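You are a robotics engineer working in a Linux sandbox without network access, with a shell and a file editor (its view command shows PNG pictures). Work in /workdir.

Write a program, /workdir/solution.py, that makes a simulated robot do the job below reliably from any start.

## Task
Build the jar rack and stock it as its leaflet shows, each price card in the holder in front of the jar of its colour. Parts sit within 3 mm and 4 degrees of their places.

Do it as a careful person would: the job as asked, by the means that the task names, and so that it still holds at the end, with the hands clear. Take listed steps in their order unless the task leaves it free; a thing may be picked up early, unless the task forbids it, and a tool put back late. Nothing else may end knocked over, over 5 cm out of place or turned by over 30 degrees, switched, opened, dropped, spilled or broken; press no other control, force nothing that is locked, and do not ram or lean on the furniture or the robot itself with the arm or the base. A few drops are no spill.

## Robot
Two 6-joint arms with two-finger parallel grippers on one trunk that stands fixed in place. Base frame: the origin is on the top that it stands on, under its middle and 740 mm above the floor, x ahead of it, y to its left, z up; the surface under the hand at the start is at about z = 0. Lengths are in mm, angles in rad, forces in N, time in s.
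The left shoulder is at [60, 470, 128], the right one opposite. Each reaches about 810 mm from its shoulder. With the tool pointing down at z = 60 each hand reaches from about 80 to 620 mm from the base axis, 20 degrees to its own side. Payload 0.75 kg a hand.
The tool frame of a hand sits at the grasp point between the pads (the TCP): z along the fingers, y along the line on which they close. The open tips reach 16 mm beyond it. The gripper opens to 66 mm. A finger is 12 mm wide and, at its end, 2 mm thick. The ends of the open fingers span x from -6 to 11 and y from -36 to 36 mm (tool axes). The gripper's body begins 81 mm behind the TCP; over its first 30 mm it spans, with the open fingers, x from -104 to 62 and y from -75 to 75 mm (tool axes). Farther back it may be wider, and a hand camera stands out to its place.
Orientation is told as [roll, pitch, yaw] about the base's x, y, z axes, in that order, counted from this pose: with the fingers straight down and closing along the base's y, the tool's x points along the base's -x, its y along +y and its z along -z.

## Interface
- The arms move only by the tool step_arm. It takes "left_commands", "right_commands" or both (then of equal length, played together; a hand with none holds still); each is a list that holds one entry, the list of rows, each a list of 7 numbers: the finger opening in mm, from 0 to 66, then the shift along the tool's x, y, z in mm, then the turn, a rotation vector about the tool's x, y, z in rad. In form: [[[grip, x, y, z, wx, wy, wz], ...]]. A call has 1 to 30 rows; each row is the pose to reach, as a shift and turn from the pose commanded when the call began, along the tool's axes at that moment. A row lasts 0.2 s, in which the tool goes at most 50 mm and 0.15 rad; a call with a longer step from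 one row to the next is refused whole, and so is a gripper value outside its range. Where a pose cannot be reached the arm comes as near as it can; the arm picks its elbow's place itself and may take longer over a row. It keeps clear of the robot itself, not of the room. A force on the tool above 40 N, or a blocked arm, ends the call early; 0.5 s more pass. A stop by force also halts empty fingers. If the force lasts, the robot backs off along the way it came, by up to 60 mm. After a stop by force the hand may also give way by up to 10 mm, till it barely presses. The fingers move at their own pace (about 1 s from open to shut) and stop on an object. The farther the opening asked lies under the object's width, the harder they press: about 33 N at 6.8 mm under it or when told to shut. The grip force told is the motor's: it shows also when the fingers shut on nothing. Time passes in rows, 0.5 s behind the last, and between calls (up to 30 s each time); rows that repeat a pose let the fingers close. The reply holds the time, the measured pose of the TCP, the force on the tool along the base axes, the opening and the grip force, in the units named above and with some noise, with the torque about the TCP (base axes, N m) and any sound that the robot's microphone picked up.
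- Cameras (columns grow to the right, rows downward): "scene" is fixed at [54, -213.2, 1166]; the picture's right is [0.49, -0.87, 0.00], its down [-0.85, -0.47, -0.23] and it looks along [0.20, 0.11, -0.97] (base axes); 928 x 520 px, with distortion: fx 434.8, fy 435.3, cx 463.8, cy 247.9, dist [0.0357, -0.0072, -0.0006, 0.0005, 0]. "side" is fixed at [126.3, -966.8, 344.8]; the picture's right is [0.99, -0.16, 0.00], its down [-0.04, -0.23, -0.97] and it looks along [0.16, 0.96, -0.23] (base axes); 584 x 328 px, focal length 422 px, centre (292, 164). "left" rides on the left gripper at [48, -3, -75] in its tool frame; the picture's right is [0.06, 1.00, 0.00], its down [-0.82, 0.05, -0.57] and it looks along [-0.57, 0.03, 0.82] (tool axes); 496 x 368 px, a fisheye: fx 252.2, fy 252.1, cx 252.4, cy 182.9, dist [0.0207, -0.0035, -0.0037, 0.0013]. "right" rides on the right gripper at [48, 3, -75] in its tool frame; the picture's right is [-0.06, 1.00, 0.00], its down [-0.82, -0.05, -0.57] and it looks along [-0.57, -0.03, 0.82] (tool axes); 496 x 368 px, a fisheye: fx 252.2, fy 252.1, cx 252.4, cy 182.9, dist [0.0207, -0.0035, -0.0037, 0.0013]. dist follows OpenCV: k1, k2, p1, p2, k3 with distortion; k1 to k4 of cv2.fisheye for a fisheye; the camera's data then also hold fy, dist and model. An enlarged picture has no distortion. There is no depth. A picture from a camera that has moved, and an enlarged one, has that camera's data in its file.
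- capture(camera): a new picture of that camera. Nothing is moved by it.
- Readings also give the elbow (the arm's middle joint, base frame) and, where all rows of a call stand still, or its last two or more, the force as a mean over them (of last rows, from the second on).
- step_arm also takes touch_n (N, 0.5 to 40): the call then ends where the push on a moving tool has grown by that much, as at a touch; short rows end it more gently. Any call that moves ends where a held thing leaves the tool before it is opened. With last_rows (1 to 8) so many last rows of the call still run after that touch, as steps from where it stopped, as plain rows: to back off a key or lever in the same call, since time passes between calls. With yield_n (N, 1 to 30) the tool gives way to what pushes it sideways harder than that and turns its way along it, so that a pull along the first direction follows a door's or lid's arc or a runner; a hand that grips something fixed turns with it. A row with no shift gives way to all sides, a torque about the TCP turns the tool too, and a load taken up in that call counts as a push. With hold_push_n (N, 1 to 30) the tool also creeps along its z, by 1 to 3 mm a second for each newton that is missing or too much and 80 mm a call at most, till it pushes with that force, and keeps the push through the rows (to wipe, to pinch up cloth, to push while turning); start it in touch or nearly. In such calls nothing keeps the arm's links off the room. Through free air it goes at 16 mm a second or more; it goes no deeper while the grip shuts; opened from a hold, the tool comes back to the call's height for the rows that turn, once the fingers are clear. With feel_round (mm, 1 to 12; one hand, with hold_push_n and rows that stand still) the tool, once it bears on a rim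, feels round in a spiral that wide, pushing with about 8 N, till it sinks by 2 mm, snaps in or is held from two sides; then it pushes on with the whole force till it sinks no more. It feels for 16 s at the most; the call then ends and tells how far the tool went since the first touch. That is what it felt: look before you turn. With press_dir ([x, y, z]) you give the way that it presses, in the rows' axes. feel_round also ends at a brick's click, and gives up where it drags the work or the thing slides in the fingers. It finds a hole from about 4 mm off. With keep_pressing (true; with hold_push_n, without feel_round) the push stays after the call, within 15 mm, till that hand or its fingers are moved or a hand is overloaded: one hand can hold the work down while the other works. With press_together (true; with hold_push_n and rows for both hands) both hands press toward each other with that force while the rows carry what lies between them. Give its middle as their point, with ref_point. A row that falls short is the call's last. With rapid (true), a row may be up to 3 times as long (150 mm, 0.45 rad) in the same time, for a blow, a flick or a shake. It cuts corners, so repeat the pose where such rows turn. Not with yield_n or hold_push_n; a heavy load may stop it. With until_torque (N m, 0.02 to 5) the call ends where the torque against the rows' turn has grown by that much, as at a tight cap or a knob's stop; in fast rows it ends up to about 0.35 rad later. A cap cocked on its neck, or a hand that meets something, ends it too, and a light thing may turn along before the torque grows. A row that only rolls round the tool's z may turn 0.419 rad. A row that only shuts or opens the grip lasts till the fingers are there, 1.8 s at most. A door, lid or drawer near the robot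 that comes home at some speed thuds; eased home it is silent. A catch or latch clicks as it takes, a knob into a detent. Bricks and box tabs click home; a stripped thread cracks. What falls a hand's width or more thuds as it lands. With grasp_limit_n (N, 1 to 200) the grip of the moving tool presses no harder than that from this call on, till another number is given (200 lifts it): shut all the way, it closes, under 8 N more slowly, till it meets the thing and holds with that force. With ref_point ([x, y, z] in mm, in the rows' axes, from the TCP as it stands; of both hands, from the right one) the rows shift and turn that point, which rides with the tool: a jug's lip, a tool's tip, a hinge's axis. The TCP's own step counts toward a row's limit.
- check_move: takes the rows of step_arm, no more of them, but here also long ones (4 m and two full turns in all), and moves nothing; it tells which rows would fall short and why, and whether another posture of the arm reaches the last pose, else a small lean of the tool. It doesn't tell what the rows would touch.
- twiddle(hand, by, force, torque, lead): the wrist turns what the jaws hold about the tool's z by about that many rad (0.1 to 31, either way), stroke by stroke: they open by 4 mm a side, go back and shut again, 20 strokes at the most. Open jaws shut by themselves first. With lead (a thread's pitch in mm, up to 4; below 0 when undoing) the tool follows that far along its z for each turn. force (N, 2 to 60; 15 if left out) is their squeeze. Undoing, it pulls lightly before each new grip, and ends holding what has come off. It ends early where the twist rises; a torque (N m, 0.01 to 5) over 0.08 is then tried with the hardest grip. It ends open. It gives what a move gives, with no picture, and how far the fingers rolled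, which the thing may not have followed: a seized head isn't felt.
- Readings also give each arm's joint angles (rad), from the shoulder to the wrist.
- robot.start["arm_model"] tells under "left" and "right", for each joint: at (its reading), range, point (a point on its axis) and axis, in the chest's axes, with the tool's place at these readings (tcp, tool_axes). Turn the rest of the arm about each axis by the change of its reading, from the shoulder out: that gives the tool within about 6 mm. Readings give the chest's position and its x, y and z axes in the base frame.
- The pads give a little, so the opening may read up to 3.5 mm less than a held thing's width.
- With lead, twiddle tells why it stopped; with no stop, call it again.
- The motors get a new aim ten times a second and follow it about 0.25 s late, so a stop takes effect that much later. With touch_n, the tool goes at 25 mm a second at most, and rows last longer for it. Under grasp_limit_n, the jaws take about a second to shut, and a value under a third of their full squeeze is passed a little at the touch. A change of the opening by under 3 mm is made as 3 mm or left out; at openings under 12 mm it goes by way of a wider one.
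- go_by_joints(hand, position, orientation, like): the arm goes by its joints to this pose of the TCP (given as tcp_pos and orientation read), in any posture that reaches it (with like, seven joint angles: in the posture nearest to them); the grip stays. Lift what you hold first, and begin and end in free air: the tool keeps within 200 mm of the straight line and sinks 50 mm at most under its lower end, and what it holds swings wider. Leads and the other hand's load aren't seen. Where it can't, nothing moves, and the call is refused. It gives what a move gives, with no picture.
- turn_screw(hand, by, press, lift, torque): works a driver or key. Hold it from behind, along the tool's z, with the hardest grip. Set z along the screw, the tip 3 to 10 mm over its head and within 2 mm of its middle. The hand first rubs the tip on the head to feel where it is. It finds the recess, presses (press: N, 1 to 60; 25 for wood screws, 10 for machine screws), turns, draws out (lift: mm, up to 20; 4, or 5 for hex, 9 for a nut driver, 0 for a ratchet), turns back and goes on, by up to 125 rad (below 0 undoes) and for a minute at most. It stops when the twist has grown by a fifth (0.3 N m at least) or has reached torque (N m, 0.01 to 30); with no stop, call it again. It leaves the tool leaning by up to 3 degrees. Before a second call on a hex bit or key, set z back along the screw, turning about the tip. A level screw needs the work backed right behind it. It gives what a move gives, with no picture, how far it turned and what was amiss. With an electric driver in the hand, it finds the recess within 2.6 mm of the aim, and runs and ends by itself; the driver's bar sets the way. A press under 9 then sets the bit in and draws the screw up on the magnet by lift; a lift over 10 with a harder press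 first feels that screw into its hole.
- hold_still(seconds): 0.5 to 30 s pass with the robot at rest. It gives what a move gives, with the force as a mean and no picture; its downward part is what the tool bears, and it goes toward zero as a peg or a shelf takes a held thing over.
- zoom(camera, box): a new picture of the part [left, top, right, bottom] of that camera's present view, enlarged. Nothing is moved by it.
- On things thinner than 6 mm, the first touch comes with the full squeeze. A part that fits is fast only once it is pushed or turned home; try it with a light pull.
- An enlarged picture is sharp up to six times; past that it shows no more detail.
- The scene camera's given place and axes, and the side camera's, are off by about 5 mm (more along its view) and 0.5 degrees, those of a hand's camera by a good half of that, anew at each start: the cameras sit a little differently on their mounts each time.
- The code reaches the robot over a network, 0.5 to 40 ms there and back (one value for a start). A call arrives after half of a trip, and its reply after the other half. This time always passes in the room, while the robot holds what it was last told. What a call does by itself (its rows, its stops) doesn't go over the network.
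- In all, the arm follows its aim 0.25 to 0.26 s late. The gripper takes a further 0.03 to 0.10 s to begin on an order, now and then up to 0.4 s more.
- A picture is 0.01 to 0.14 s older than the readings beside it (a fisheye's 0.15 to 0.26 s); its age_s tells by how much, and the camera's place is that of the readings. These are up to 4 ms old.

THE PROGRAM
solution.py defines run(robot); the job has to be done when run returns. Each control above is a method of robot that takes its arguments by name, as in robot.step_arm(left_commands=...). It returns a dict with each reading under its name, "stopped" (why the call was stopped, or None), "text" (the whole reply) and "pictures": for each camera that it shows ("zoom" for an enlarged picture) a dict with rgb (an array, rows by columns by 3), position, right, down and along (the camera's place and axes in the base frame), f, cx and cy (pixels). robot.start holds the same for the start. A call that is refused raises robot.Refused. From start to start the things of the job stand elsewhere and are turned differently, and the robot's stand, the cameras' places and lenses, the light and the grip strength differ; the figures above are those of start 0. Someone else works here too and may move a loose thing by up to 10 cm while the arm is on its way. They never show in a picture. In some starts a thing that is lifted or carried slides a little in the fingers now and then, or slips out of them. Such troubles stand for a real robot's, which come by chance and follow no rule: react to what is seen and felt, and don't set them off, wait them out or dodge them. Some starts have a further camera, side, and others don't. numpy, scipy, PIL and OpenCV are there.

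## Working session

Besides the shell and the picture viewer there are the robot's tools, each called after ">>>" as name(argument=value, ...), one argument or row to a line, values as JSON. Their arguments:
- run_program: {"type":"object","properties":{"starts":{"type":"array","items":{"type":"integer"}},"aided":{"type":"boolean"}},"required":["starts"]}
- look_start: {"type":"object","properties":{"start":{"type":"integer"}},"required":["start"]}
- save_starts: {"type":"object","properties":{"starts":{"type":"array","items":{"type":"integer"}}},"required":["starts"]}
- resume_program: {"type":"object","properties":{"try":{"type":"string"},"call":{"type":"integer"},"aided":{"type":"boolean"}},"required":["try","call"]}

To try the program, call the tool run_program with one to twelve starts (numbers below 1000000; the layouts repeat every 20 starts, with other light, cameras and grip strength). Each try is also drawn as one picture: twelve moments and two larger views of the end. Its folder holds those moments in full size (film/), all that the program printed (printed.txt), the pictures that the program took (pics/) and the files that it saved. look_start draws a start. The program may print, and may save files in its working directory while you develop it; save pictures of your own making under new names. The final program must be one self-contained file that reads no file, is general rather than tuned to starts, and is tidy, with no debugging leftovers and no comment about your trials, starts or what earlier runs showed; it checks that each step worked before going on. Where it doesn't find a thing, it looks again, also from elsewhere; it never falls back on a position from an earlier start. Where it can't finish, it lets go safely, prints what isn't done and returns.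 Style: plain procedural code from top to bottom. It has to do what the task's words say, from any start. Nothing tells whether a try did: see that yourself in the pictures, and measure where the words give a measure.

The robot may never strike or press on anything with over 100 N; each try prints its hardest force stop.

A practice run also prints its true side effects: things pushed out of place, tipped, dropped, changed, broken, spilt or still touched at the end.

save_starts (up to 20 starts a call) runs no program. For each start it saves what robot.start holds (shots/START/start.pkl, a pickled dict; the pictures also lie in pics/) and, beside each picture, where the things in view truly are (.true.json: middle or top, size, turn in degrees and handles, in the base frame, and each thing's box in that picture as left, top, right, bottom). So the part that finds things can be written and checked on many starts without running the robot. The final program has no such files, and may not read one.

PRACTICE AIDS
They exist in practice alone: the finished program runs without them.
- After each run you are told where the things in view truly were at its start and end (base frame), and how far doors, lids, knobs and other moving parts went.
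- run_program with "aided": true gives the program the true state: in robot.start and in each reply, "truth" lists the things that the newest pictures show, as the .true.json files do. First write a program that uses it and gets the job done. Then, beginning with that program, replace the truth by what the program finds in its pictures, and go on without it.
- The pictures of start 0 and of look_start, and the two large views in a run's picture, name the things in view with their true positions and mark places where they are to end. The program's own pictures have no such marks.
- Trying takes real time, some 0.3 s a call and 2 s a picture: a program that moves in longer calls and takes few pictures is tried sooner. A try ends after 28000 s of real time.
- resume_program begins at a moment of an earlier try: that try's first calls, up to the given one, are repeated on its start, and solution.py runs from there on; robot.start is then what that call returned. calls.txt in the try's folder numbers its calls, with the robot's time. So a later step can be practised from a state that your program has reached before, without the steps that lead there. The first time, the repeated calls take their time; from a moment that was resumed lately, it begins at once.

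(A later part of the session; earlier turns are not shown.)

>>> run_program(
  starts=[40,42,44,45,46,50,51,52,55,58,59,61],
  aided=true,
)

```text
start 40: the program ran to its end; ended at 2619 s after 1674 calls; force stops 0; side effects: none; picture: runs/031_start40/film.png
truly, at the start (base frame, mm): jar rack base middle [227.0, 83.0, 15.0], turned 167.0 degrees; stepped side panel middle [535.0, 296.0, 104.0], turned -90.0 degrees; stepped side panel middle [535.0, 226.0, 104.0], turned -90.0 degrees; jar shelf middle [219.0, 369.0, 9.0], turned -92.0 degrees; jar shelf middle [344.0, 392.0, 9.0], turned -94.0 degrees; rack sign middle [475.0, 19.0, 36.0], turned -73.0 degrees; red sweet jar middle [320.0, -273.0, 30.0], turned -97.0 degrees; red price card middle [435.0, -336.0, 25.0], turned -90.0 degrees; yellow sweet jar middle [334.0, -81.0, 30.0], turned -112.0 degrees; yellow price card middle [478.0, -336.0, 25.0], turned -90.0 degrees; green sweet jar middle [216.0, -150.0, 30.0], turned -72.0 degrees; green price card middle [436.0, -200.0, 25.0], turned -90.0 degrees; purple sweet jar middle [143.0, -339.0, 30.0], turned -73.0 degrees; purple price card middle [478.0, -268.0, 25.0], turned -90.0 degrees; pink sweet jar middle [306.0, -381.0, 30.0], turned -84.0 degrees; pink price card middle [435.0, -268.0, 25.0], turned -90.0 degrees
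truly, at the end (base frame, mm): jar rack base middle [227.0, 84.0, 15.0], turned 167.0 degrees; stepped side panel middle [108.0, 111.0, 108.0], turned 167.0 degrees; stepped side panel middle [346.0, 56.0, 108.0], turned 167.0 degrees; jar shelf middle [236.0, 126.0, 57.0], turned 167.0 degrees; jar shelf middle [223.0, 63.0, 111.0], turned 167.0 degrees; rack sign middle [213.0, 22.0, 197.0], turned 167.0 degrees; red sweet jar middle [305.0, 105.0, 86.0], turned -51.0 degrees; red price card middle [312.0, 134.0, 73.0], turned 167.0 degrees; yellow sweet jar middle [235.0, 122.0, 86.0], turned -151.0 degrees; yellow price card middle [242.0, 150.0, 73.0], turned 167.0 degrees; green sweet jar middle [165.0, 137.0, 86.0], turned -78.0 degrees; green price card middle [172.0, 166.0, 73.0], turned 167.0 degrees; purple sweet jar middle [292.0, 41.0, 140.0], turned 83.0 degrees; purple price card middle [298.0, 71.0, 127.0], turned 167.0 degrees; pink sweet jar middle [221.0, 58.0, 140.0], turned -83.0 degrees; pink price card middle [229.0, 87.0, 127.0], turned 167.0 degrees
The yellow card has slid in the fingers.
Setback: the yellow card is not to be seen in its place.
Setback: no way to pass the blue jar to the other hand.
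Setback: the blue jar does not go into its place.
The blue jar has slid in the fingers.
The yellow jar has slid in the fingers.
The green jar has slid in the fingers.
The rack is built and stocked.

start 42: the program ran to its end; ended at 1220 s after 925 calls; force stops 0; side effects: none; picture: runs/031_start42/film.png
truly, at the start (base frame, mm): jar rack base middle [245.0, -20.0, 15.0], turned 157.0 degrees; stepped side panel middle [526.0, 247.0, 104.0], turned -97.0 degrees; stepped side panel middle [517.0, 178.0, 104.0], turned -97.0 degrees; jar shelf middle [326.0, 360.0, 9.0], turned 83.0 degrees; jar shelf middle [581.0, 339.0, 9.0], turned -3.0 degrees; rack sign middle [472.0, -17.0, 36.0], turned -80.0 degrees; red sweet jar middle [320.0, -335.0, 30.0], turned -95.0 degrees; red price card middle [419.0, -382.0, 25.0], turned -100.0 degrees; yellow sweet jar middle [198.0, -248.0, 30.0], turned -125.0 degrees; yellow price card middle [461.0, -389.0, 25.0], turned -100.0 degrees; green sweet jar middle [307.0, -202.0, 30.0], turned -110.0 degrees; green price card middle [442.0, -248.0, 25.0], turned -100.0 degrees; purple sweet jar middle [235.0, -433.0, 30.0], turned -71.0 degrees; purple price card middle [473.0, -322.0, 25.0], turned -100.0 degrees; pink sweet jar middle [312.0, -416.0, 30.0], turned -145.0 degrees; pink price card middle [430.0, -315.0, 25.0], turned -100.0 degrees
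truly, at the end (base frame, mm): jar rack base middle [245.0, -20.0, 15.0], turned 157.0 degrees; stepped side panel middle [133.0, 27.0, 108.0], turned 157.0 degrees; stepped side panel middle [358.0, -67.0, 108.0], turned 157.0 degrees; jar shelf middle [263.0, 21.0, 57.0], turned 157.0 degrees; jar shelf middle [238.0, -39.0, 111.0], turned 157.0 degrees; rack sign middle [220.0, -78.0, 197.0], turned 157.0 degrees; red sweet jar middle [328.0, -11.0, 86.0], turned 172.0 degrees; red price card middle [339.0, 16.0, 73.0], turned 157.0 degrees; yellow sweet jar middle [261.0, 16.0, 86.0], turned 4.0 degrees; yellow price card middle [272.0, 44.0, 73.0], turned 157.0 degrees; green sweet jar middle [195.0, 44.0, 86.0], turned 35.0 degrees; green price card middle [206.0, 72.0, 73.0], turned 157.0 degrees; purple sweet jar middle [302.0, -72.0, 140.0], turned -19.0 degrees; purple price card middle [313.0, -44.0, 127.0], turned 157.0 degrees; pink sweet jar middle [235.0, -43.0, 140.0], turned -140.0 degrees; pink price card middle [247.0, -16.0, 127.0], turned 157.0 degrees
Setback: the red jar does not go into its place.
Setback: the red jar does not go into its place.
Setback: the red jar does not go into its place.
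The rack is built and stocked.

start 44: the program ran to its end; ended at 1178 s after 860 calls; force stops 0; side effects: none; picture: runs/031_start44/film.png
truly, at the start (base frame, mm): jar rack base middle [303.0, -20.0, 15.0], turned 49.0 degrees; stepped side panel middle [519.0, 295.0, 104.0], turned -68.0 degrees; stepped side panel middle [545.0, 230.0, 104.0], turned -68.0 degrees; jar shelf middle [206.0, 388.0, 9.0], turned 83.0 degrees; jar shelf middle [336.0, 328.0, 9.0], turned -105.0 degrees; rack sign middle [526.0, -1.0, 36.0], turned -93.0 degrees; red sweet jar middle [339.0, -296.0, 30.0], turned -87.0 degrees; red price card middle [447.0, -382.0, 25.0], turned -97.0 degrees; yellow sweet jar middle [236.0, -247.0, 30.0], turned -96.0 degrees; yellow price card middle [489.0, -388.0, 25.0], turned -97.0 degrees; green sweet jar middle [351.0, -223.0, 30.0], turned -83.0 degrees; green price card middle [463.0, -247.0, 25.0], turned -97.0 degrees; purple sweet jar middle [182.0, -370.0, 30.0], turned -124.0 degrees; purple price card middle [497.0, -320.0, 25.0], turned -97.0 degrees; pink sweet jar middle [357.0, -369.0, 30.0], turned 84.0 degrees; pink price card middle [455.0, -315.0, 25.0], turned -97.0 degrees
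truly, at the end (base frame, mm): jar rack base middle [303.0, -20.0, 15.0], turned 49.0 degrees; stepped side panel middle [383.0, 72.0, 108.0], turned 49.0 degrees; stepped side panel middle [223.0, -112.0, 108.0], turned 49.0 degrees; jar shelf middle [337.0, -50.0, 57.0], turned 49.0 degrees; jar shelf middle [288.0, -7.0, 111.0], turned 49.0 degrees; rack sign middle [255.0, 22.0, 197.0], turned 49.0 degrees; red sweet jar middle [286.0, -101.0, 86.0], turned -52.0 degrees; red price card middle [308.0, -120.0, 73.0], turned 49.0 degrees; yellow sweet jar middle [333.0, -46.0, 86.0], turned -76.0 degrees; yellow price card middle [355.0, -65.0, 73.0], turned 49.0 degrees; green sweet jar middle [381.0, 8.0, 86.0], turned -62.0 degrees; green price card middle [402.0, -11.0, 73.0], turned 49.0 degrees; purple sweet jar middle [237.0, -58.0, 140.0], turned -178.0 degrees; purple price card middle [259.0, -78.0, 127.0], turned 49.0 degrees; pink sweet jar middle [283.0, -4.0, 140.0], turned 148.0 degrees; pink price card middle [306.0, -23.0, 127.0], turned 49.0 degrees
The rack is built and stocked.

start 45: the program ran to its end; ended at 1154 s after 724 calls; force stops 0; side effects: none; picture: runs/031_start45/film.png
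truly, at the start (base frame, mm): jar rack base middle [317.0, -7.0, 15.0], turned 88.0 degrees; stepped side panel middle [530.0, 259.0, 104.0], turned -86.0 degrees; stepped side panel middle [535.0, 190.0, 104.0], turned -86.0 degrees; jar shelf middle [230.0, 402.0, 9.0], turned 77.0 degrees; jar shelf middle [361.0, 338.0, 9.0], turned -93.0 degrees; rack sign middle [454.0, -68.0, 36.0], turned -82.0 degrees; red sweet jar middle [329.0, -304.0, 30.0], turned -105.0 degrees; red price card middle [405.0, -410.0, 25.0], turned -85.0 degrees; yellow sweet jar middle [177.0, -193.0, 30.0], turned -115.0 degrees; yellow price card middle [447.0, -407.0, 25.0], turned -85.0 degrees; green sweet jar middle [250.0, -224.0, 30.0], turned -115.0 degrees; green price card middle [394.0, -274.0, 25.0], turned -85.0 degrees; purple sweet jar middle [134.0, -319.0, 30.0], turned 72.0 degrees; purple price card middle [442.0, -339.0, 25.0], turned -85.0 degrees; pink sweet jar middle [312.0, -391.0, 30.0], turned -111.0 degrees; pink price card middle [399.0, -342.0, 25.0], turned -85.0 degrees
truly, at the end (base frame, mm): jar rack base middle [317.0, -7.0, 15.0], turned 88.0 degrees; stepped side panel middle [321.0, 115.0, 108.0], turned 88.0 degrees; stepped side panel middle [314.0, -129.0, 108.0], turned 88.0 degrees; jar shelf middle [362.0, -8.0, 47.0], turned -92.0 degrees; jar shelf middle [298.0, -5.0, 111.0], turned 88.0 degrees; rack sign middle [254.0, -5.0, 197.0], turned 88.0 degrees; red sweet jar middle [329.0, -304.0, 30.0], turned -105.0 degrees; red price card middle [384.0, -79.0, 73.0], turned 89.0 degrees; yellow sweet jar middle [177.0, -193.0, 30.0], turned -115.0 degrees; yellow price card middle [417.0, -7.0, 7.0], turned 88.0 degrees; green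 sweet jar middle [250.0, -224.0, 30.0], turned -115.0 degrees; green price card middle [391.0, -275.0, 25.0], turned -87.0 degrees; purple sweet jar middle [134.0, -319.0, 30.0], turned 72.0 degrees; purple price card middle [320.0, -78.0, 127.0], turned 88.0 degrees; pink sweet jar middle [312.0, -391.0, 30.0], turned -111.0 degrees; pink price card middle [323.0, -6.0, 127.0], turned 88.0 degrees
Setback: the shelf 1 has slipped out of the fingers.
The shelf 1 has slid in the fingers.
The shelf 1 has slid in the fingers.
Setback: the shelf 1 is not where it was.
The shelf 1 has slid in the fingers.
The shelf 1 has slid in the fingers.
Setback: the shelf 1 is not where it was.
The shelf 1 has slid in the fingers.
Setback: the red card is not to be seen in its place.
Setback: the yellow card is not where it was.
Setback: the yellow card is not to be seen in its place.
Setback: the yellow card is out of reach.
Setback: the yellow card is out of reach.
Setback: the yellow card is out of reach.
Setback: the yellow card is out of reach.
Giving up: the yellow card cannot be put in its place. Not in place: yellow card, green card, purple jar, pink jar, blue jar, red jar, yellow jar, green jar.

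start 46: the program ran to its end; ended at 1119 s after 784 calls; force stops 0; side effects: none; picture: runs/031_start46/film.png
truly, at the start (base frame, mm): jar rack base middle [194.0, -120.0, 15.0], turned -75.0 degrees; stepped side panel middle [460.0, 202.0, 104.0], turned -62.0 degrees; stepped side panel middle [493.0, 140.0, 104.0], turned -62.0 degrees; jar shelf middle [299.0, 272.0, 9.0], turned -78.0 degrees; jar shelf middle [140.0, 228.0, 9.0], turned -89.0 degrees; rack sign middle [388.0, -160.0, 36.0], turned -84.0 degrees; red sweet jar middle [340.0, -433.0, 30.0], turned -84.0 degrees; red price card middle [451.0, -485.0, 25.0], turned -92.0 degrees; yellow sweet jar middle [250.0, -334.0, 30.0], turned 162.0 degrees; yellow price card middle [494.0, -486.0, 25.0], turned -92.0 degrees; green sweet jar middle [359.0, -363.0, 30.0], turned -84.0 degrees; green price card middle [455.0, -349.0, 25.0], turned -92.0 degrees; purple sweet jar middle [212.0, -536.0, 30.0], turned -92.0 degrees; purple price card middle [496.0, -419.0, 25.0], turned -92.0 degrees; pink sweet jar middle [348.0, -545.0, 30.0], turned -101.0 degrees; pink price card middle [453.0, -417.0, 25.0], turned -92.0 degrees
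truly, at the end (base frame, mm): jar rack base middle [194.0, -120.0, 15.0], turned -75.0 degrees; stepped side panel middle [227.0, -238.0, 108.0], turned -75.0 degrees; stepped side panel middle [163.0, -2.0, 108.0], turned -75.0 degrees; jar shelf middle [215.0, -114.0, 111.0], turned -75.0 degrees; jar shelf middle [152.0, -131.0, 57.0], turned -75.0 degrees; rack sign middle [256.0, -103.0, 197.0], turned -75.0 degrees; red sweet jar middle [138.0, -60.0, 86.0], turned -174.0 degrees; red price card middle [110.0, -67.0, 73.0], turned -75.0 degrees; yellow sweet jar middle [157.0, -129.0, 86.0], turned 40.0 degrees; yellow price card middle [129.0, -137.0, 73.0], turned -74.0 degrees; green sweet jar middle [176.0, -198.0, 86.0], turned -159.0 degrees; green price card middle [147.0, -207.0, 73.0], turned -75.0 degrees; purple sweet jar middle [201.0, -43.0, 140.0], turned 118.0 degrees; purple price card middle [173.0, -52.0, 127.0], turned -75.0 degrees; pink sweet jar middle [219.0, -112.0, 140.0], turned -130.0 degrees; pink price card middle [191.0, -120.0, 127.0], turned -75.0 degrees
The rack is built and stocked.

start 50: the program ran to its end; ended at 1085 s after 768 calls; force stops 0; side effects: none; picture: runs/031_start50/film.png
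truly, at the start (base frame, mm): jar rack base middle [204.0, -25.0, 15.0], turned 96.0 degrees; stepped side panel middle [502.0, 255.0, 104.0], turned -63.0 degrees; stepped side panel middle [534.0, 192.0, 104.0], turned -63.0 degrees; jar shelf middle [172.0, 292.0, 9.0], turned -101.0 degrees; jar shelf middle [325.0, 352.0, 9.0], turned -71.0 degrees; rack sign middle [420.0, -13.0, 36.0], turned -66.0 degrees; red sweet jar middle [346.0, -294.0, 30.0], turned -90.0 degrees; red price card middle [416.0, -345.0, 25.0], turned -117.0 degrees; yellow sweet jar middle [197.0, -232.0, 30.0], turned -93.0 degrees; yellow price card middle [454.0, -364.0, 25.0], turned -117.0 degrees; green sweet jar middle [311.0, -221.0, 30.0], turned 110.0 degrees; green price card middle [479.0, -224.0, 25.0], turned -117.0 degrees; purple sweet jar middle [104.0, -292.0, 30.0], turned 62.0 degrees; purple price card middle [485.0, -304.0, 25.0], turned -117.0 degrees; pink sweet jar middle [318.0, -425.0, 30.0], turned -100.0 degrees; pink price card middle [447.0, -284.0, 25.0], turned -117.0 degrees
truly, at the end (base frame, mm): jar rack base middle [204.0, -25.0, 15.0], turned 96.0 degrees; stepped side panel middle [190.0, 97.0, 108.0], turned 96.0 degrees; stepped side panel middle [218.0, -146.0, 108.0], turned 96.0 degrees; jar shelf middle [184.0, -27.0, 111.0], turned 96.0 degrees; jar shelf middle [247.0, -20.0, 57.0], turned 96.0 degrees; rack sign middle [141.0, -32.0, 197.0], turned 96.0 degrees; red sweet jar middle [250.0, -92.0, 86.0], turned 159.0 degrees; red price card middle [280.0, -89.0, 73.0], turned 96.0 degrees; yellow sweet jar middle [242.0, -21.0, 86.0], turned -26.0 degrees; yellow price card middle [272.0, -18.0, 73.0], turned 96.0 degrees;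 green sweet jar middle [234.0, 51.0, 86.0], turned 27.0 degrees; green price card middle [263.0, 54.0, 73.0], turned 96.0 degrees; purple sweet jar middle [186.0, -100.0, 140.0], turned -51.0 degrees; purple price card middle [216.0, -96.0, 127.0], turned 96.0 degrees; pink sweet jar middle [179.0, -28.0, 140.0], turned -150.0 degrees; pink price card middle [207.0, -24.0, 127.0], turned 96.0 degrees
The red jar has slid in the fingers.
Setback: the purple jar is not to be seen in its place.
The rack is built and stocked.

start 51: the program ran to its end; ended at 1278 s after 995 calls; force stops 0; side effects: none; picture: runs/031_start51/film.png
truly, at the start (base frame, mm): jar rack base middle [202.0, -193.0, 15.0], turned 5.0 degrees; stepped side panel middle [517.0, 209.0, 104.0], turned -110.0 degrees; stepped side panel middle [493.0, 143.0, 104.0], turned -110.0 degrees; jar shelf middle [240.0, -2.0, 9.0], turned 7.0 degrees; jar shelf middle [306.0, 224.0, 9.0], turned -87.0 degrees; rack sign middle [537.0, -72.0, 36.0], turned -58.0 degrees; red sweet jar middle [327.0, -405.0, 30.0], turned -85.0 degrees; red price card middle [473.0, -496.0, 25.0], turned -68.0 degrees; yellow sweet jar middle [180.0, -344.0, 30.0], turned -105.0 degrees; yellow price card middle [513.0, -480.0, 25.0], turned -68.0 degrees; green sweet jar middle [405.0, -239.0, 30.0], turned -91.0 degrees; green price card middle [423.0, -369.0, 25.0], turned -68.0 degrees; purple sweet jar middle [225.0, -502.0, 30.0], turned -94.0 degrees; purple price card middle [488.0, -417.0, 25.0], turned -68.0 degrees; pink sweet jar middle [322.0, -529.0, 30.0], turned -103.0 degrees; pink price card middle [448.0, -433.0, 25.0], turned -68.0 degrees
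truly, at the end (base frame, mm): jar rack base middle [202.0, -193.0, 15.0], turned 5.0 degrees; stepped side panel middle [324.0, -183.0, 108.0], turned 5.0 degrees; stepped side panel middle [80.0, -203.0, 108.0], turned 5.0 degrees; jar shelf middle [206.0, -237.0, 57.0], turned 5.0 degrees; jar shelf middle [200.0, -173.0, 111.0], turned 5.0 degrees; rack sign middle [197.0, -130.0, 197.0], turned 5.0 degrees; red sweet jar middle [134.0, -237.0, 86.0], turned 100.0 degrees; red price card middle [136.0, -267.0, 73.0], turned 4.0 degrees; yellow sweet jar middle [206.0, -233.0, 86.0], turned 170.0 degrees; yellow price card middle [209.0, -262.0, 73.0], turned 5.0 degrees; green sweet jar middle [278.0, -226.0, 86.0], turned -116.0 degrees; green price card middle [281.0, -256.0, 73.0], turned 5.0 degrees; purple sweet jar middle [127.0, -174.0, 140.0], turned -118.0 degrees; purple price card middle [131.0, -204.0, 127.0], turned 4.0 degrees; pink sweet jar middle [200.0, -168.0, 140.0], turned -81.0 degrees; pink price card middle [202.0, -198.0, 127.0], turned 4.0 degrees
The rack is built and stocked.

start 52: the program ran to its end; ended at 1453 s after 991 calls; force stops 0; side effects: none; picture: runs/031_start52/film.png
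truly, at the start (base frame, mm): jar rack base middle [213.0, -208.0, 15.0], turned 144.0 degrees; stepped side panel middle [489.0, 109.0, 104.0], turned -69.0 degrees; stepped side panel middle [514.0, 44.0, 104.0], turned -69.0 degrees; jar shelf middle [162.0, 135.0, 9.0], turned -84.0 degrees; jar shelf middle [315.0, 152.0, 9.0], turned -108.0 degrees; rack sign middle [502.0, -178.0, 36.0], turned -68.0 degrees; red sweet jar middle [356.0, -500.0, 30.0], turned -68.0 degrees; red price card middle [448.0, -601.0, 25.0], turned -85.0 degrees; yellow sweet jar middle [227.0, -429.0, 30.0], turned 56.0 degrees; yellow price card middle [491.0, -598.0, 25.0], turned -85.0 degrees; green sweet jar middle [347.0, -407.0, 30.0], turned -111.0 degrees; green price card middle [437.0, -466.0, 25.0], turned -85.0 degrees; purple sweet jar middle [244.0, -616.0, 30.0], turned -69.0 degrees; purple price card middle [486.0, -530.0, 25.0], turned -85.0 degrees; pink sweet jar middle [371.0, -586.0, 30.0], turned -110.0 degrees; pink price card middle [443.0, -533.0, 25.0], turned -85.0 degrees
truly, at the end (base frame, mm): jar rack base middle [213.0, -208.0, 15.0], turned 144.0 degrees; stepped side panel middle [115.0, -136.0, 108.0], turned 144.0 degrees; stepped side panel middle [312.0, -280.0, 108.0], turned 144.0 degrees; jar shelf middle [239.0, -173.0, 57.0], turned 144.0 degrees; jar shelf middle [202.0, -224.0, 111.0], turned 144.0 degrees; rack sign middle [176.0, -259.0, 197.0], turned 144.0 degrees; red sweet jar middle [295.0, -219.0, 86.0], turned 76.0 degrees; red price card middle [312.0, -195.0, 73.0], turned 144.0 degrees; yellow sweet jar middle [236.0, -177.0, 86.0], turned 153.0 degrees; yellow price card middle [253.0, -153.0, 73.0], turned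 144.0 degrees; green sweet jar middle [178.0, -135.0, 86.0], turned 44.0 degrees; green price card middle [195.0, -111.0, 73.0], turned 144.0 degrees; purple sweet jar middle [258.0, -271.0, 140.0], turned 31.0 degrees; purple price card middle [274.0, -246.0, 127.0], turned 145.0 degrees; pink sweet jar middle [199.0, -229.0, 140.0], turned 79.0 degrees; pink price card middle [216.0, -204.0, 127.0], turned 144.0 degrees
Setback: the green card is not to be seen in its place.
The rack is built and stocked.

start 55: the program ran to its end; ended at 1133 s after 873 calls; force stops 0; side effects: none; picture: runs/031_start55/film.png
truly, at the start (base frame, mm): jar rack base middle [311.0, -136.0, 15.0], turned 6.0 degrees; stepped side panel middle [548.0, 165.0, 104.0], turned -65.0 degrees; stepped side panel middle [578.0, 101.0, 104.0], turned -65.0 degrees; jar shelf middle [123.0, 193.0, 9.0], turned 152.0 degrees; jar shelf middle [384.0, 163.0, 9.0], turned -81.0 degrees; rack sign middle [522.0, -123.0, 36.0], turned -90.0 degrees; red sweet jar middle [368.0, -409.0, 30.0], turned 34.0 degrees; red price card middle [456.0, -473.0, 25.0], turned -80.0 degrees; yellow sweet jar middle [269.0, -310.0, 30.0], turned -89.0 degrees; yellow price card middle [498.0, -465.0, 25.0], turned -80.0 degrees; green sweet jar middle [364.0, -335.0, 30.0], turned -79.0 degrees; green price card middle [432.0, -339.0, 25.0], turned -80.0 degrees; purple sweet jar middle [251.0, -511.0, 30.0], turned -117.0 degrees; purple price card middle [486.0, -398.0, 25.0], turned -80.0 degrees; pink sweet jar middle [351.0, -500.0, 30.0], turned -87.0 degrees; pink price card middle [444.0, -406.0, 25.0], turned -80.0 degrees
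truly, at the end (base frame, mm): jar rack base middle [311.0, -136.0, 15.0], turned 6.0 degrees; stepped side panel middle [432.0, -122.0, 108.0], turned 6.0 degrees; stepped side panel middle [189.0, -150.0, 108.0], turned 6.0 degrees; jar shelf middle [308.0, -116.0, 111.0], turned 6.0 degrees; jar shelf middle [315.0, -179.0, 57.0], turned 7.0 degrees; rack sign middle [303.0, -73.0, 197.0], turned 7.0 degrees; red sweet jar middle [243.0, -182.0, 86.0], turned 24.0 degrees; red price card middle [246.0, -212.0, 73.0], turned 6.0 degrees; yellow sweet jar middle [315.0, -175.0, 86.0], turned -112.0 degrees; yellow price card middle [318.0, -203.0, 73.0], turned 6.0 degrees; green sweet jar middle [386.0, -166.0, 86.0], turned -93.0 degrees; green price card middle [390.0, -195.0, 73.0], turned 7.0 degrees; purple sweet jar middle [236.0, -119.0, 140.0], turned 175.0 degrees; purple price card middle [240.0, -149.0, 127.0], turned 6.0 degrees; pink sweet jar middle [307.0, -111.0, 140.0], turned 130.0 degrees; pink price card middle [312.0, -140.0, 127.0], turned 6.0 degrees
The blue jar has slid in the fingers.
Setback: the green jar is not where it was.
The rack is built and stocked.

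start 58: the program ran to its end; ended at 1006 s after 783 calls; force stops 0; side effects: none; picture: runs/031_start58/film.png
truly, at the start (base frame, mm): jar rack base middle [226.0, -27.0, 15.0], turned 61.0 degrees; stepped side panel middle [478.0, 256.0, 104.0], turned -63.0 degrees; stepped side panel middle [510.0, 193.0, 104.0], turned -63.0 degrees; jar shelf middle [218.0, 369.0, 9.0], turned 79.0 degrees; jar shelf middle [323.0, 335.0, 9.0], turned -89.0 degrees; rack sign middle [456.0, -79.0, 36.0], turned -77.0 degrees; red sweet jar middle [339.0, -308.0, 30.0], turned -92.0 degrees; red price card middle [402.0, -405.0, 25.0], turned -93.0 degrees; yellow sweet jar middle [242.0, -242.0, 30.0], turned -87.0 degrees; yellow price card middle [444.0, -407.0, 25.0], turned -93.0 degrees; green sweet jar middle [318.0, -245.0, 30.0], turned -90.0 degrees; green price card middle [409.0, -269.0, 25.0], turned -93.0 degrees; purple sweet jar middle [199.0, -334.0, 30.0], turned -61.0 degrees; purple price card middle [448.0, -339.0, 25.0], turned -93.0 degrees; pink sweet jar middle [253.0, -421.0, 30.0], turned -86.0 degrees; pink price card middle [405.0, -337.0, 25.0], turned -93.0 degrees
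truly, at the end (base frame, mm): jar rack base middle [226.0, -27.0, 15.0], turned 61.0 degrees; stepped side panel middle [286.0, 80.0, 108.0], turned 61.0 degrees; stepped side panel middle [167.0, -133.0, 108.0], turned 61.0 degrees; jar shelf middle [265.0, -49.0, 57.0], turned 61.0 degrees; jar shelf middle [209.0, -18.0, 111.0], turned 61.0 degrees; rack sign middle [170.0, 4.0, 197.0], turned 61.0 degrees; red sweet jar middle [226.0, -109.0, 86.0], turned -61.0 degrees; red price card middle [252.0, -124.0, 73.0], turned 61.0 degrees; yellow sweet jar middle [260.0, -46.0, 86.0], turned -101.0 degrees; yellow price card middle [287.0, -61.0, 73.0], turned 61.0 degrees; green sweet jar middle [296.0, 17.0, 86.0], turned 75.0 degrees; green price card middle [321.0, 2.0, 73.0], turned 61.0 degrees; purple sweet jar middle [171.0, -78.0, 140.0], turned -135.0 degrees; purple price card middle [196.0, -93.0, 127.0], turned 61.0 degrees; pink sweet jar middle [205.0, -15.0, 140.0], turned -114.0 degrees; pink price card middle [230.0, -30.0, 127.0], turned 61.0 degrees
The rack is built and stocked.

start 59: the program ran to its end; ended at 1108 s after 767 calls; force stops 0; side effects: none; picture: runs/031_start59/film.png
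truly, at the start (base frame, mm): jar rack base middle [208.0, -196.0, 15.0], turned 166.0 degrees; stepped side panel middle [502.0, 108.0, 104.0], turned -86.0 degrees; stepped side panel middle [506.0, 38.0, 104.0], turned -86.0 degrees; jar shelf middle [221.0, 133.0, 9.0], turned -79.0 degrees; jar shelf middle [341.0, 154.0, 9.0], turned -97.0 degrees; rack sign middle [437.0, -205.0, 36.0], turned -83.0 degrees; red sweet jar middle [353.0, -501.0, 30.0], turned -104.0 degrees; red price card middle [440.0, -620.0, 25.0], turned -82.0 degrees; yellow sweet jar middle [373.0, -357.0, 30.0], turned -61.0 degrees; yellow price card middle [483.0, -614.0, 25.0], turned -82.0 degrees; green sweet jar middle [238.0, -391.0, 30.0], turned -105.0 degrees; green price card middle [422.0, -486.0, 25.0], turned -82.0 degrees; purple sweet jar middle [163.0, -590.0, 30.0], turned 71.0 degrees; purple price card middle [474.0, -547.0, 25.0], turned -82.0 degrees; pink sweet jar middle [320.0, -623.0, 30.0], turned -95.0 degrees; pink price card middle [431.0, -553.0, 25.0], turned -82.0 degrees
truly, at the end (base frame, mm): jar rack base middle [208.0, -196.0, 15.0], turned 166.0 degrees; stepped side panel middle [89.0, -166.0, 108.0], turned 166.0 degrees; stepped side panel middle [326.0, -226.0, 108.0], turned 166.0 degrees; jar shelf middle [202.0, -216.0, 111.0], turned 166.0 degrees; jar shelf middle [218.0, -153.0, 57.0], turned 166.0 degrees; rack sign middle [193.0, -257.0, 197.0], turned 166.0 degrees; red sweet jar middle [286.0, -176.0, 86.0], turned -119.0 degrees; red price card middle [294.0, -147.0, 73.0], turned 166.0 degrees; yellow sweet jar middle [217.0, -158.0, 86.0], turned 70.0 degrees; yellow price card middle [224.0, -129.0, 73.0], turned 166.0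 degrees; green sweet jar middle [146.0, -140.0, 86.0], turned 1.0 degrees; green price card middle [154.0, -112.0, 73.0], turned 166.0 degrees; purple sweet jar middle [271.0, -239.0, 140.0], turned -139.0 degrees; purple price card middle [278.0, -209.0, 127.0], turned 166.0 degrees; pink sweet jar middle [201.0, -221.0, 140.0], turned -62.0 degrees; pink price card middle [208.0, -192.0, 127.0], turned 166.0 degrees
Setback: no free way for the left hand.
The red card has slid in the fingers.
Setback: the yellow jar is not where it should be in the hand.
The rack is built and stocked.

start 61: the program ran to its end; ended at 1130 s after 780 calls; force stops 0; side effects: none; picture: runs/031_start61/film.png
truly, at the start (base frame, mm): jar rack base middle [257.0, -76.0, 15.0], turned -174.0 degrees; stepped side panel middle [542.0, 226.0, 104.0], turned -120.0 degrees; stepped side panel middle [506.0, 165.0, 104.0], turned -120.0 degrees; jar shelf middle [133.0, 295.0, 9.0], turned 162.0 degrees; jar shelf middle [346.0, 224.0, 9.0], turned -95.0 degrees; rack sign middle [489.0, -82.0, 36.0], turned -103.0 degrees; red sweet jar middle [338.0, -371.0, 30.0], turned -147.0 degrees; red price card middle [462.0, -433.0, 25.0], turned -83.0 degrees; yellow sweet jar middle [152.0, -269.0, 30.0], turned -115.0 degrees; yellow price card middle [504.0, -428.0, 25.0], turned -83.0 degrees; green sweet jar middle [242.0, -255.0, 30.0], turned -108.0 degrees; green price card middle [446.0, -298.0, 25.0], turned -83.0 degrees; purple sweet jar middle [198.0, -459.0, 30.0], turned -178.0 degrees; purple price card middle [496.0, -360.0, 25.0], turned -83.0 degrees; pink sweet jar middle [326.0, -481.0, 30.0], turned -121.0 degrees; pink price card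 middle [454.0, -365.0, 25.0], turned -83.0 degrees
truly, at the end (base frame, mm): jar rack base middle [257.0, -77.0, 15.0], turned -174.0 degrees; stepped side panel middle [136.0, -89.0, 108.0], turned -174.0 degrees; stepped side panel middle [379.0, -65.0, 108.0], turned -174.0 degrees; jar shelf middle [254.0, -34.0, 57.0], turned -174.0 degrees; jar shelf middle [260.0, -97.0, 111.0], turned -174.0 degrees; rack sign middle [264.0, -140.0, 197.0], turned -174.0 degrees; red sweet jar middle [326.0, -32.0, 86.0], turned -141.0 degrees; red price card middle [323.0, -2.0, 73.0], turned -175.0 degrees; yellow sweet jar middle [254.0, -38.0, 86.0], turned -20.0 degrees; yellow price card middle [252.0, -9.0, 73.0], turned -174.0 degrees; green sweet jar middle [182.0, -47.0, 86.0], turned 47.0 degrees; green price card middle [179.0, -16.0, 73.0], turned -174.0 degrees; purple sweet jar middle [333.0, -95.0, 140.0], turned -66.0 degrees; purple price card middle [330.0, -66.0, 127.0], turned -175.0 degrees; pink sweet jar middle [261.0, -102.0, 140.0], turned 79.0 degrees; pink price card middle [258.0, -73.0, 127.0], turned -174.0 degrees
The rack is built and stocked.
```

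```bash
cd /workdir && ls && wc -l src/*.py && python3 dev/chk.py 031
```

```text
dev
pics
runs
shots
solution.py
src
start0
   372 src/a_core.py
   404 src/b_see.py
   309 src/c_plan.py
   154 src/d_move.py
   270 src/e_look.py
   431 src/f_job.py
   137 src/z_dev.py
  2077 total
031_start40 max off 356.3 tilts [] [('blue sweet jar', np.float64(356.3), 0)]
031_start42 max off 2.4 tilts [] []
031_start44 max off 2.1 tilts [] []
031_start45 max off 400.7 tilts [('jar shelf', 180), ('yellow pri', 111), ('green pric', 8)] [('jar shelf', np.float64(9.8), 180.0), ('red sweet jar', np.float64(231.7), 0), ('red price card', np.float64(2.7), 1.0), ('yellow sweet jar', np.float64(262.8), 0), ('yellow price card', np.float64(73.0), 0.0), ('green sweet jar', np.float64(312.2), 0), ('green price card', np.float64(340.9), 175.0), ('purple sweet jar', np.float64(306.7), 0), ('pink sweet jar', np.float64(400.7), 0)]
031_start46 max off 1.8 tilts [] []
031_start50 max off 1.4 tilts [('green pric', 3), ('pink price', 4)] []
031_start51 max off 1.9 tilts [] []
031_start52 max off 1.8 tilts [('red price ', 3)] []
031_start55 max off 1.4 tilts [] []
031_start58 max off 2.3 tilts [] []
031_start59 max off 1.9 tilts [] []
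031_start61 max off 2.2 tilts [] []
```

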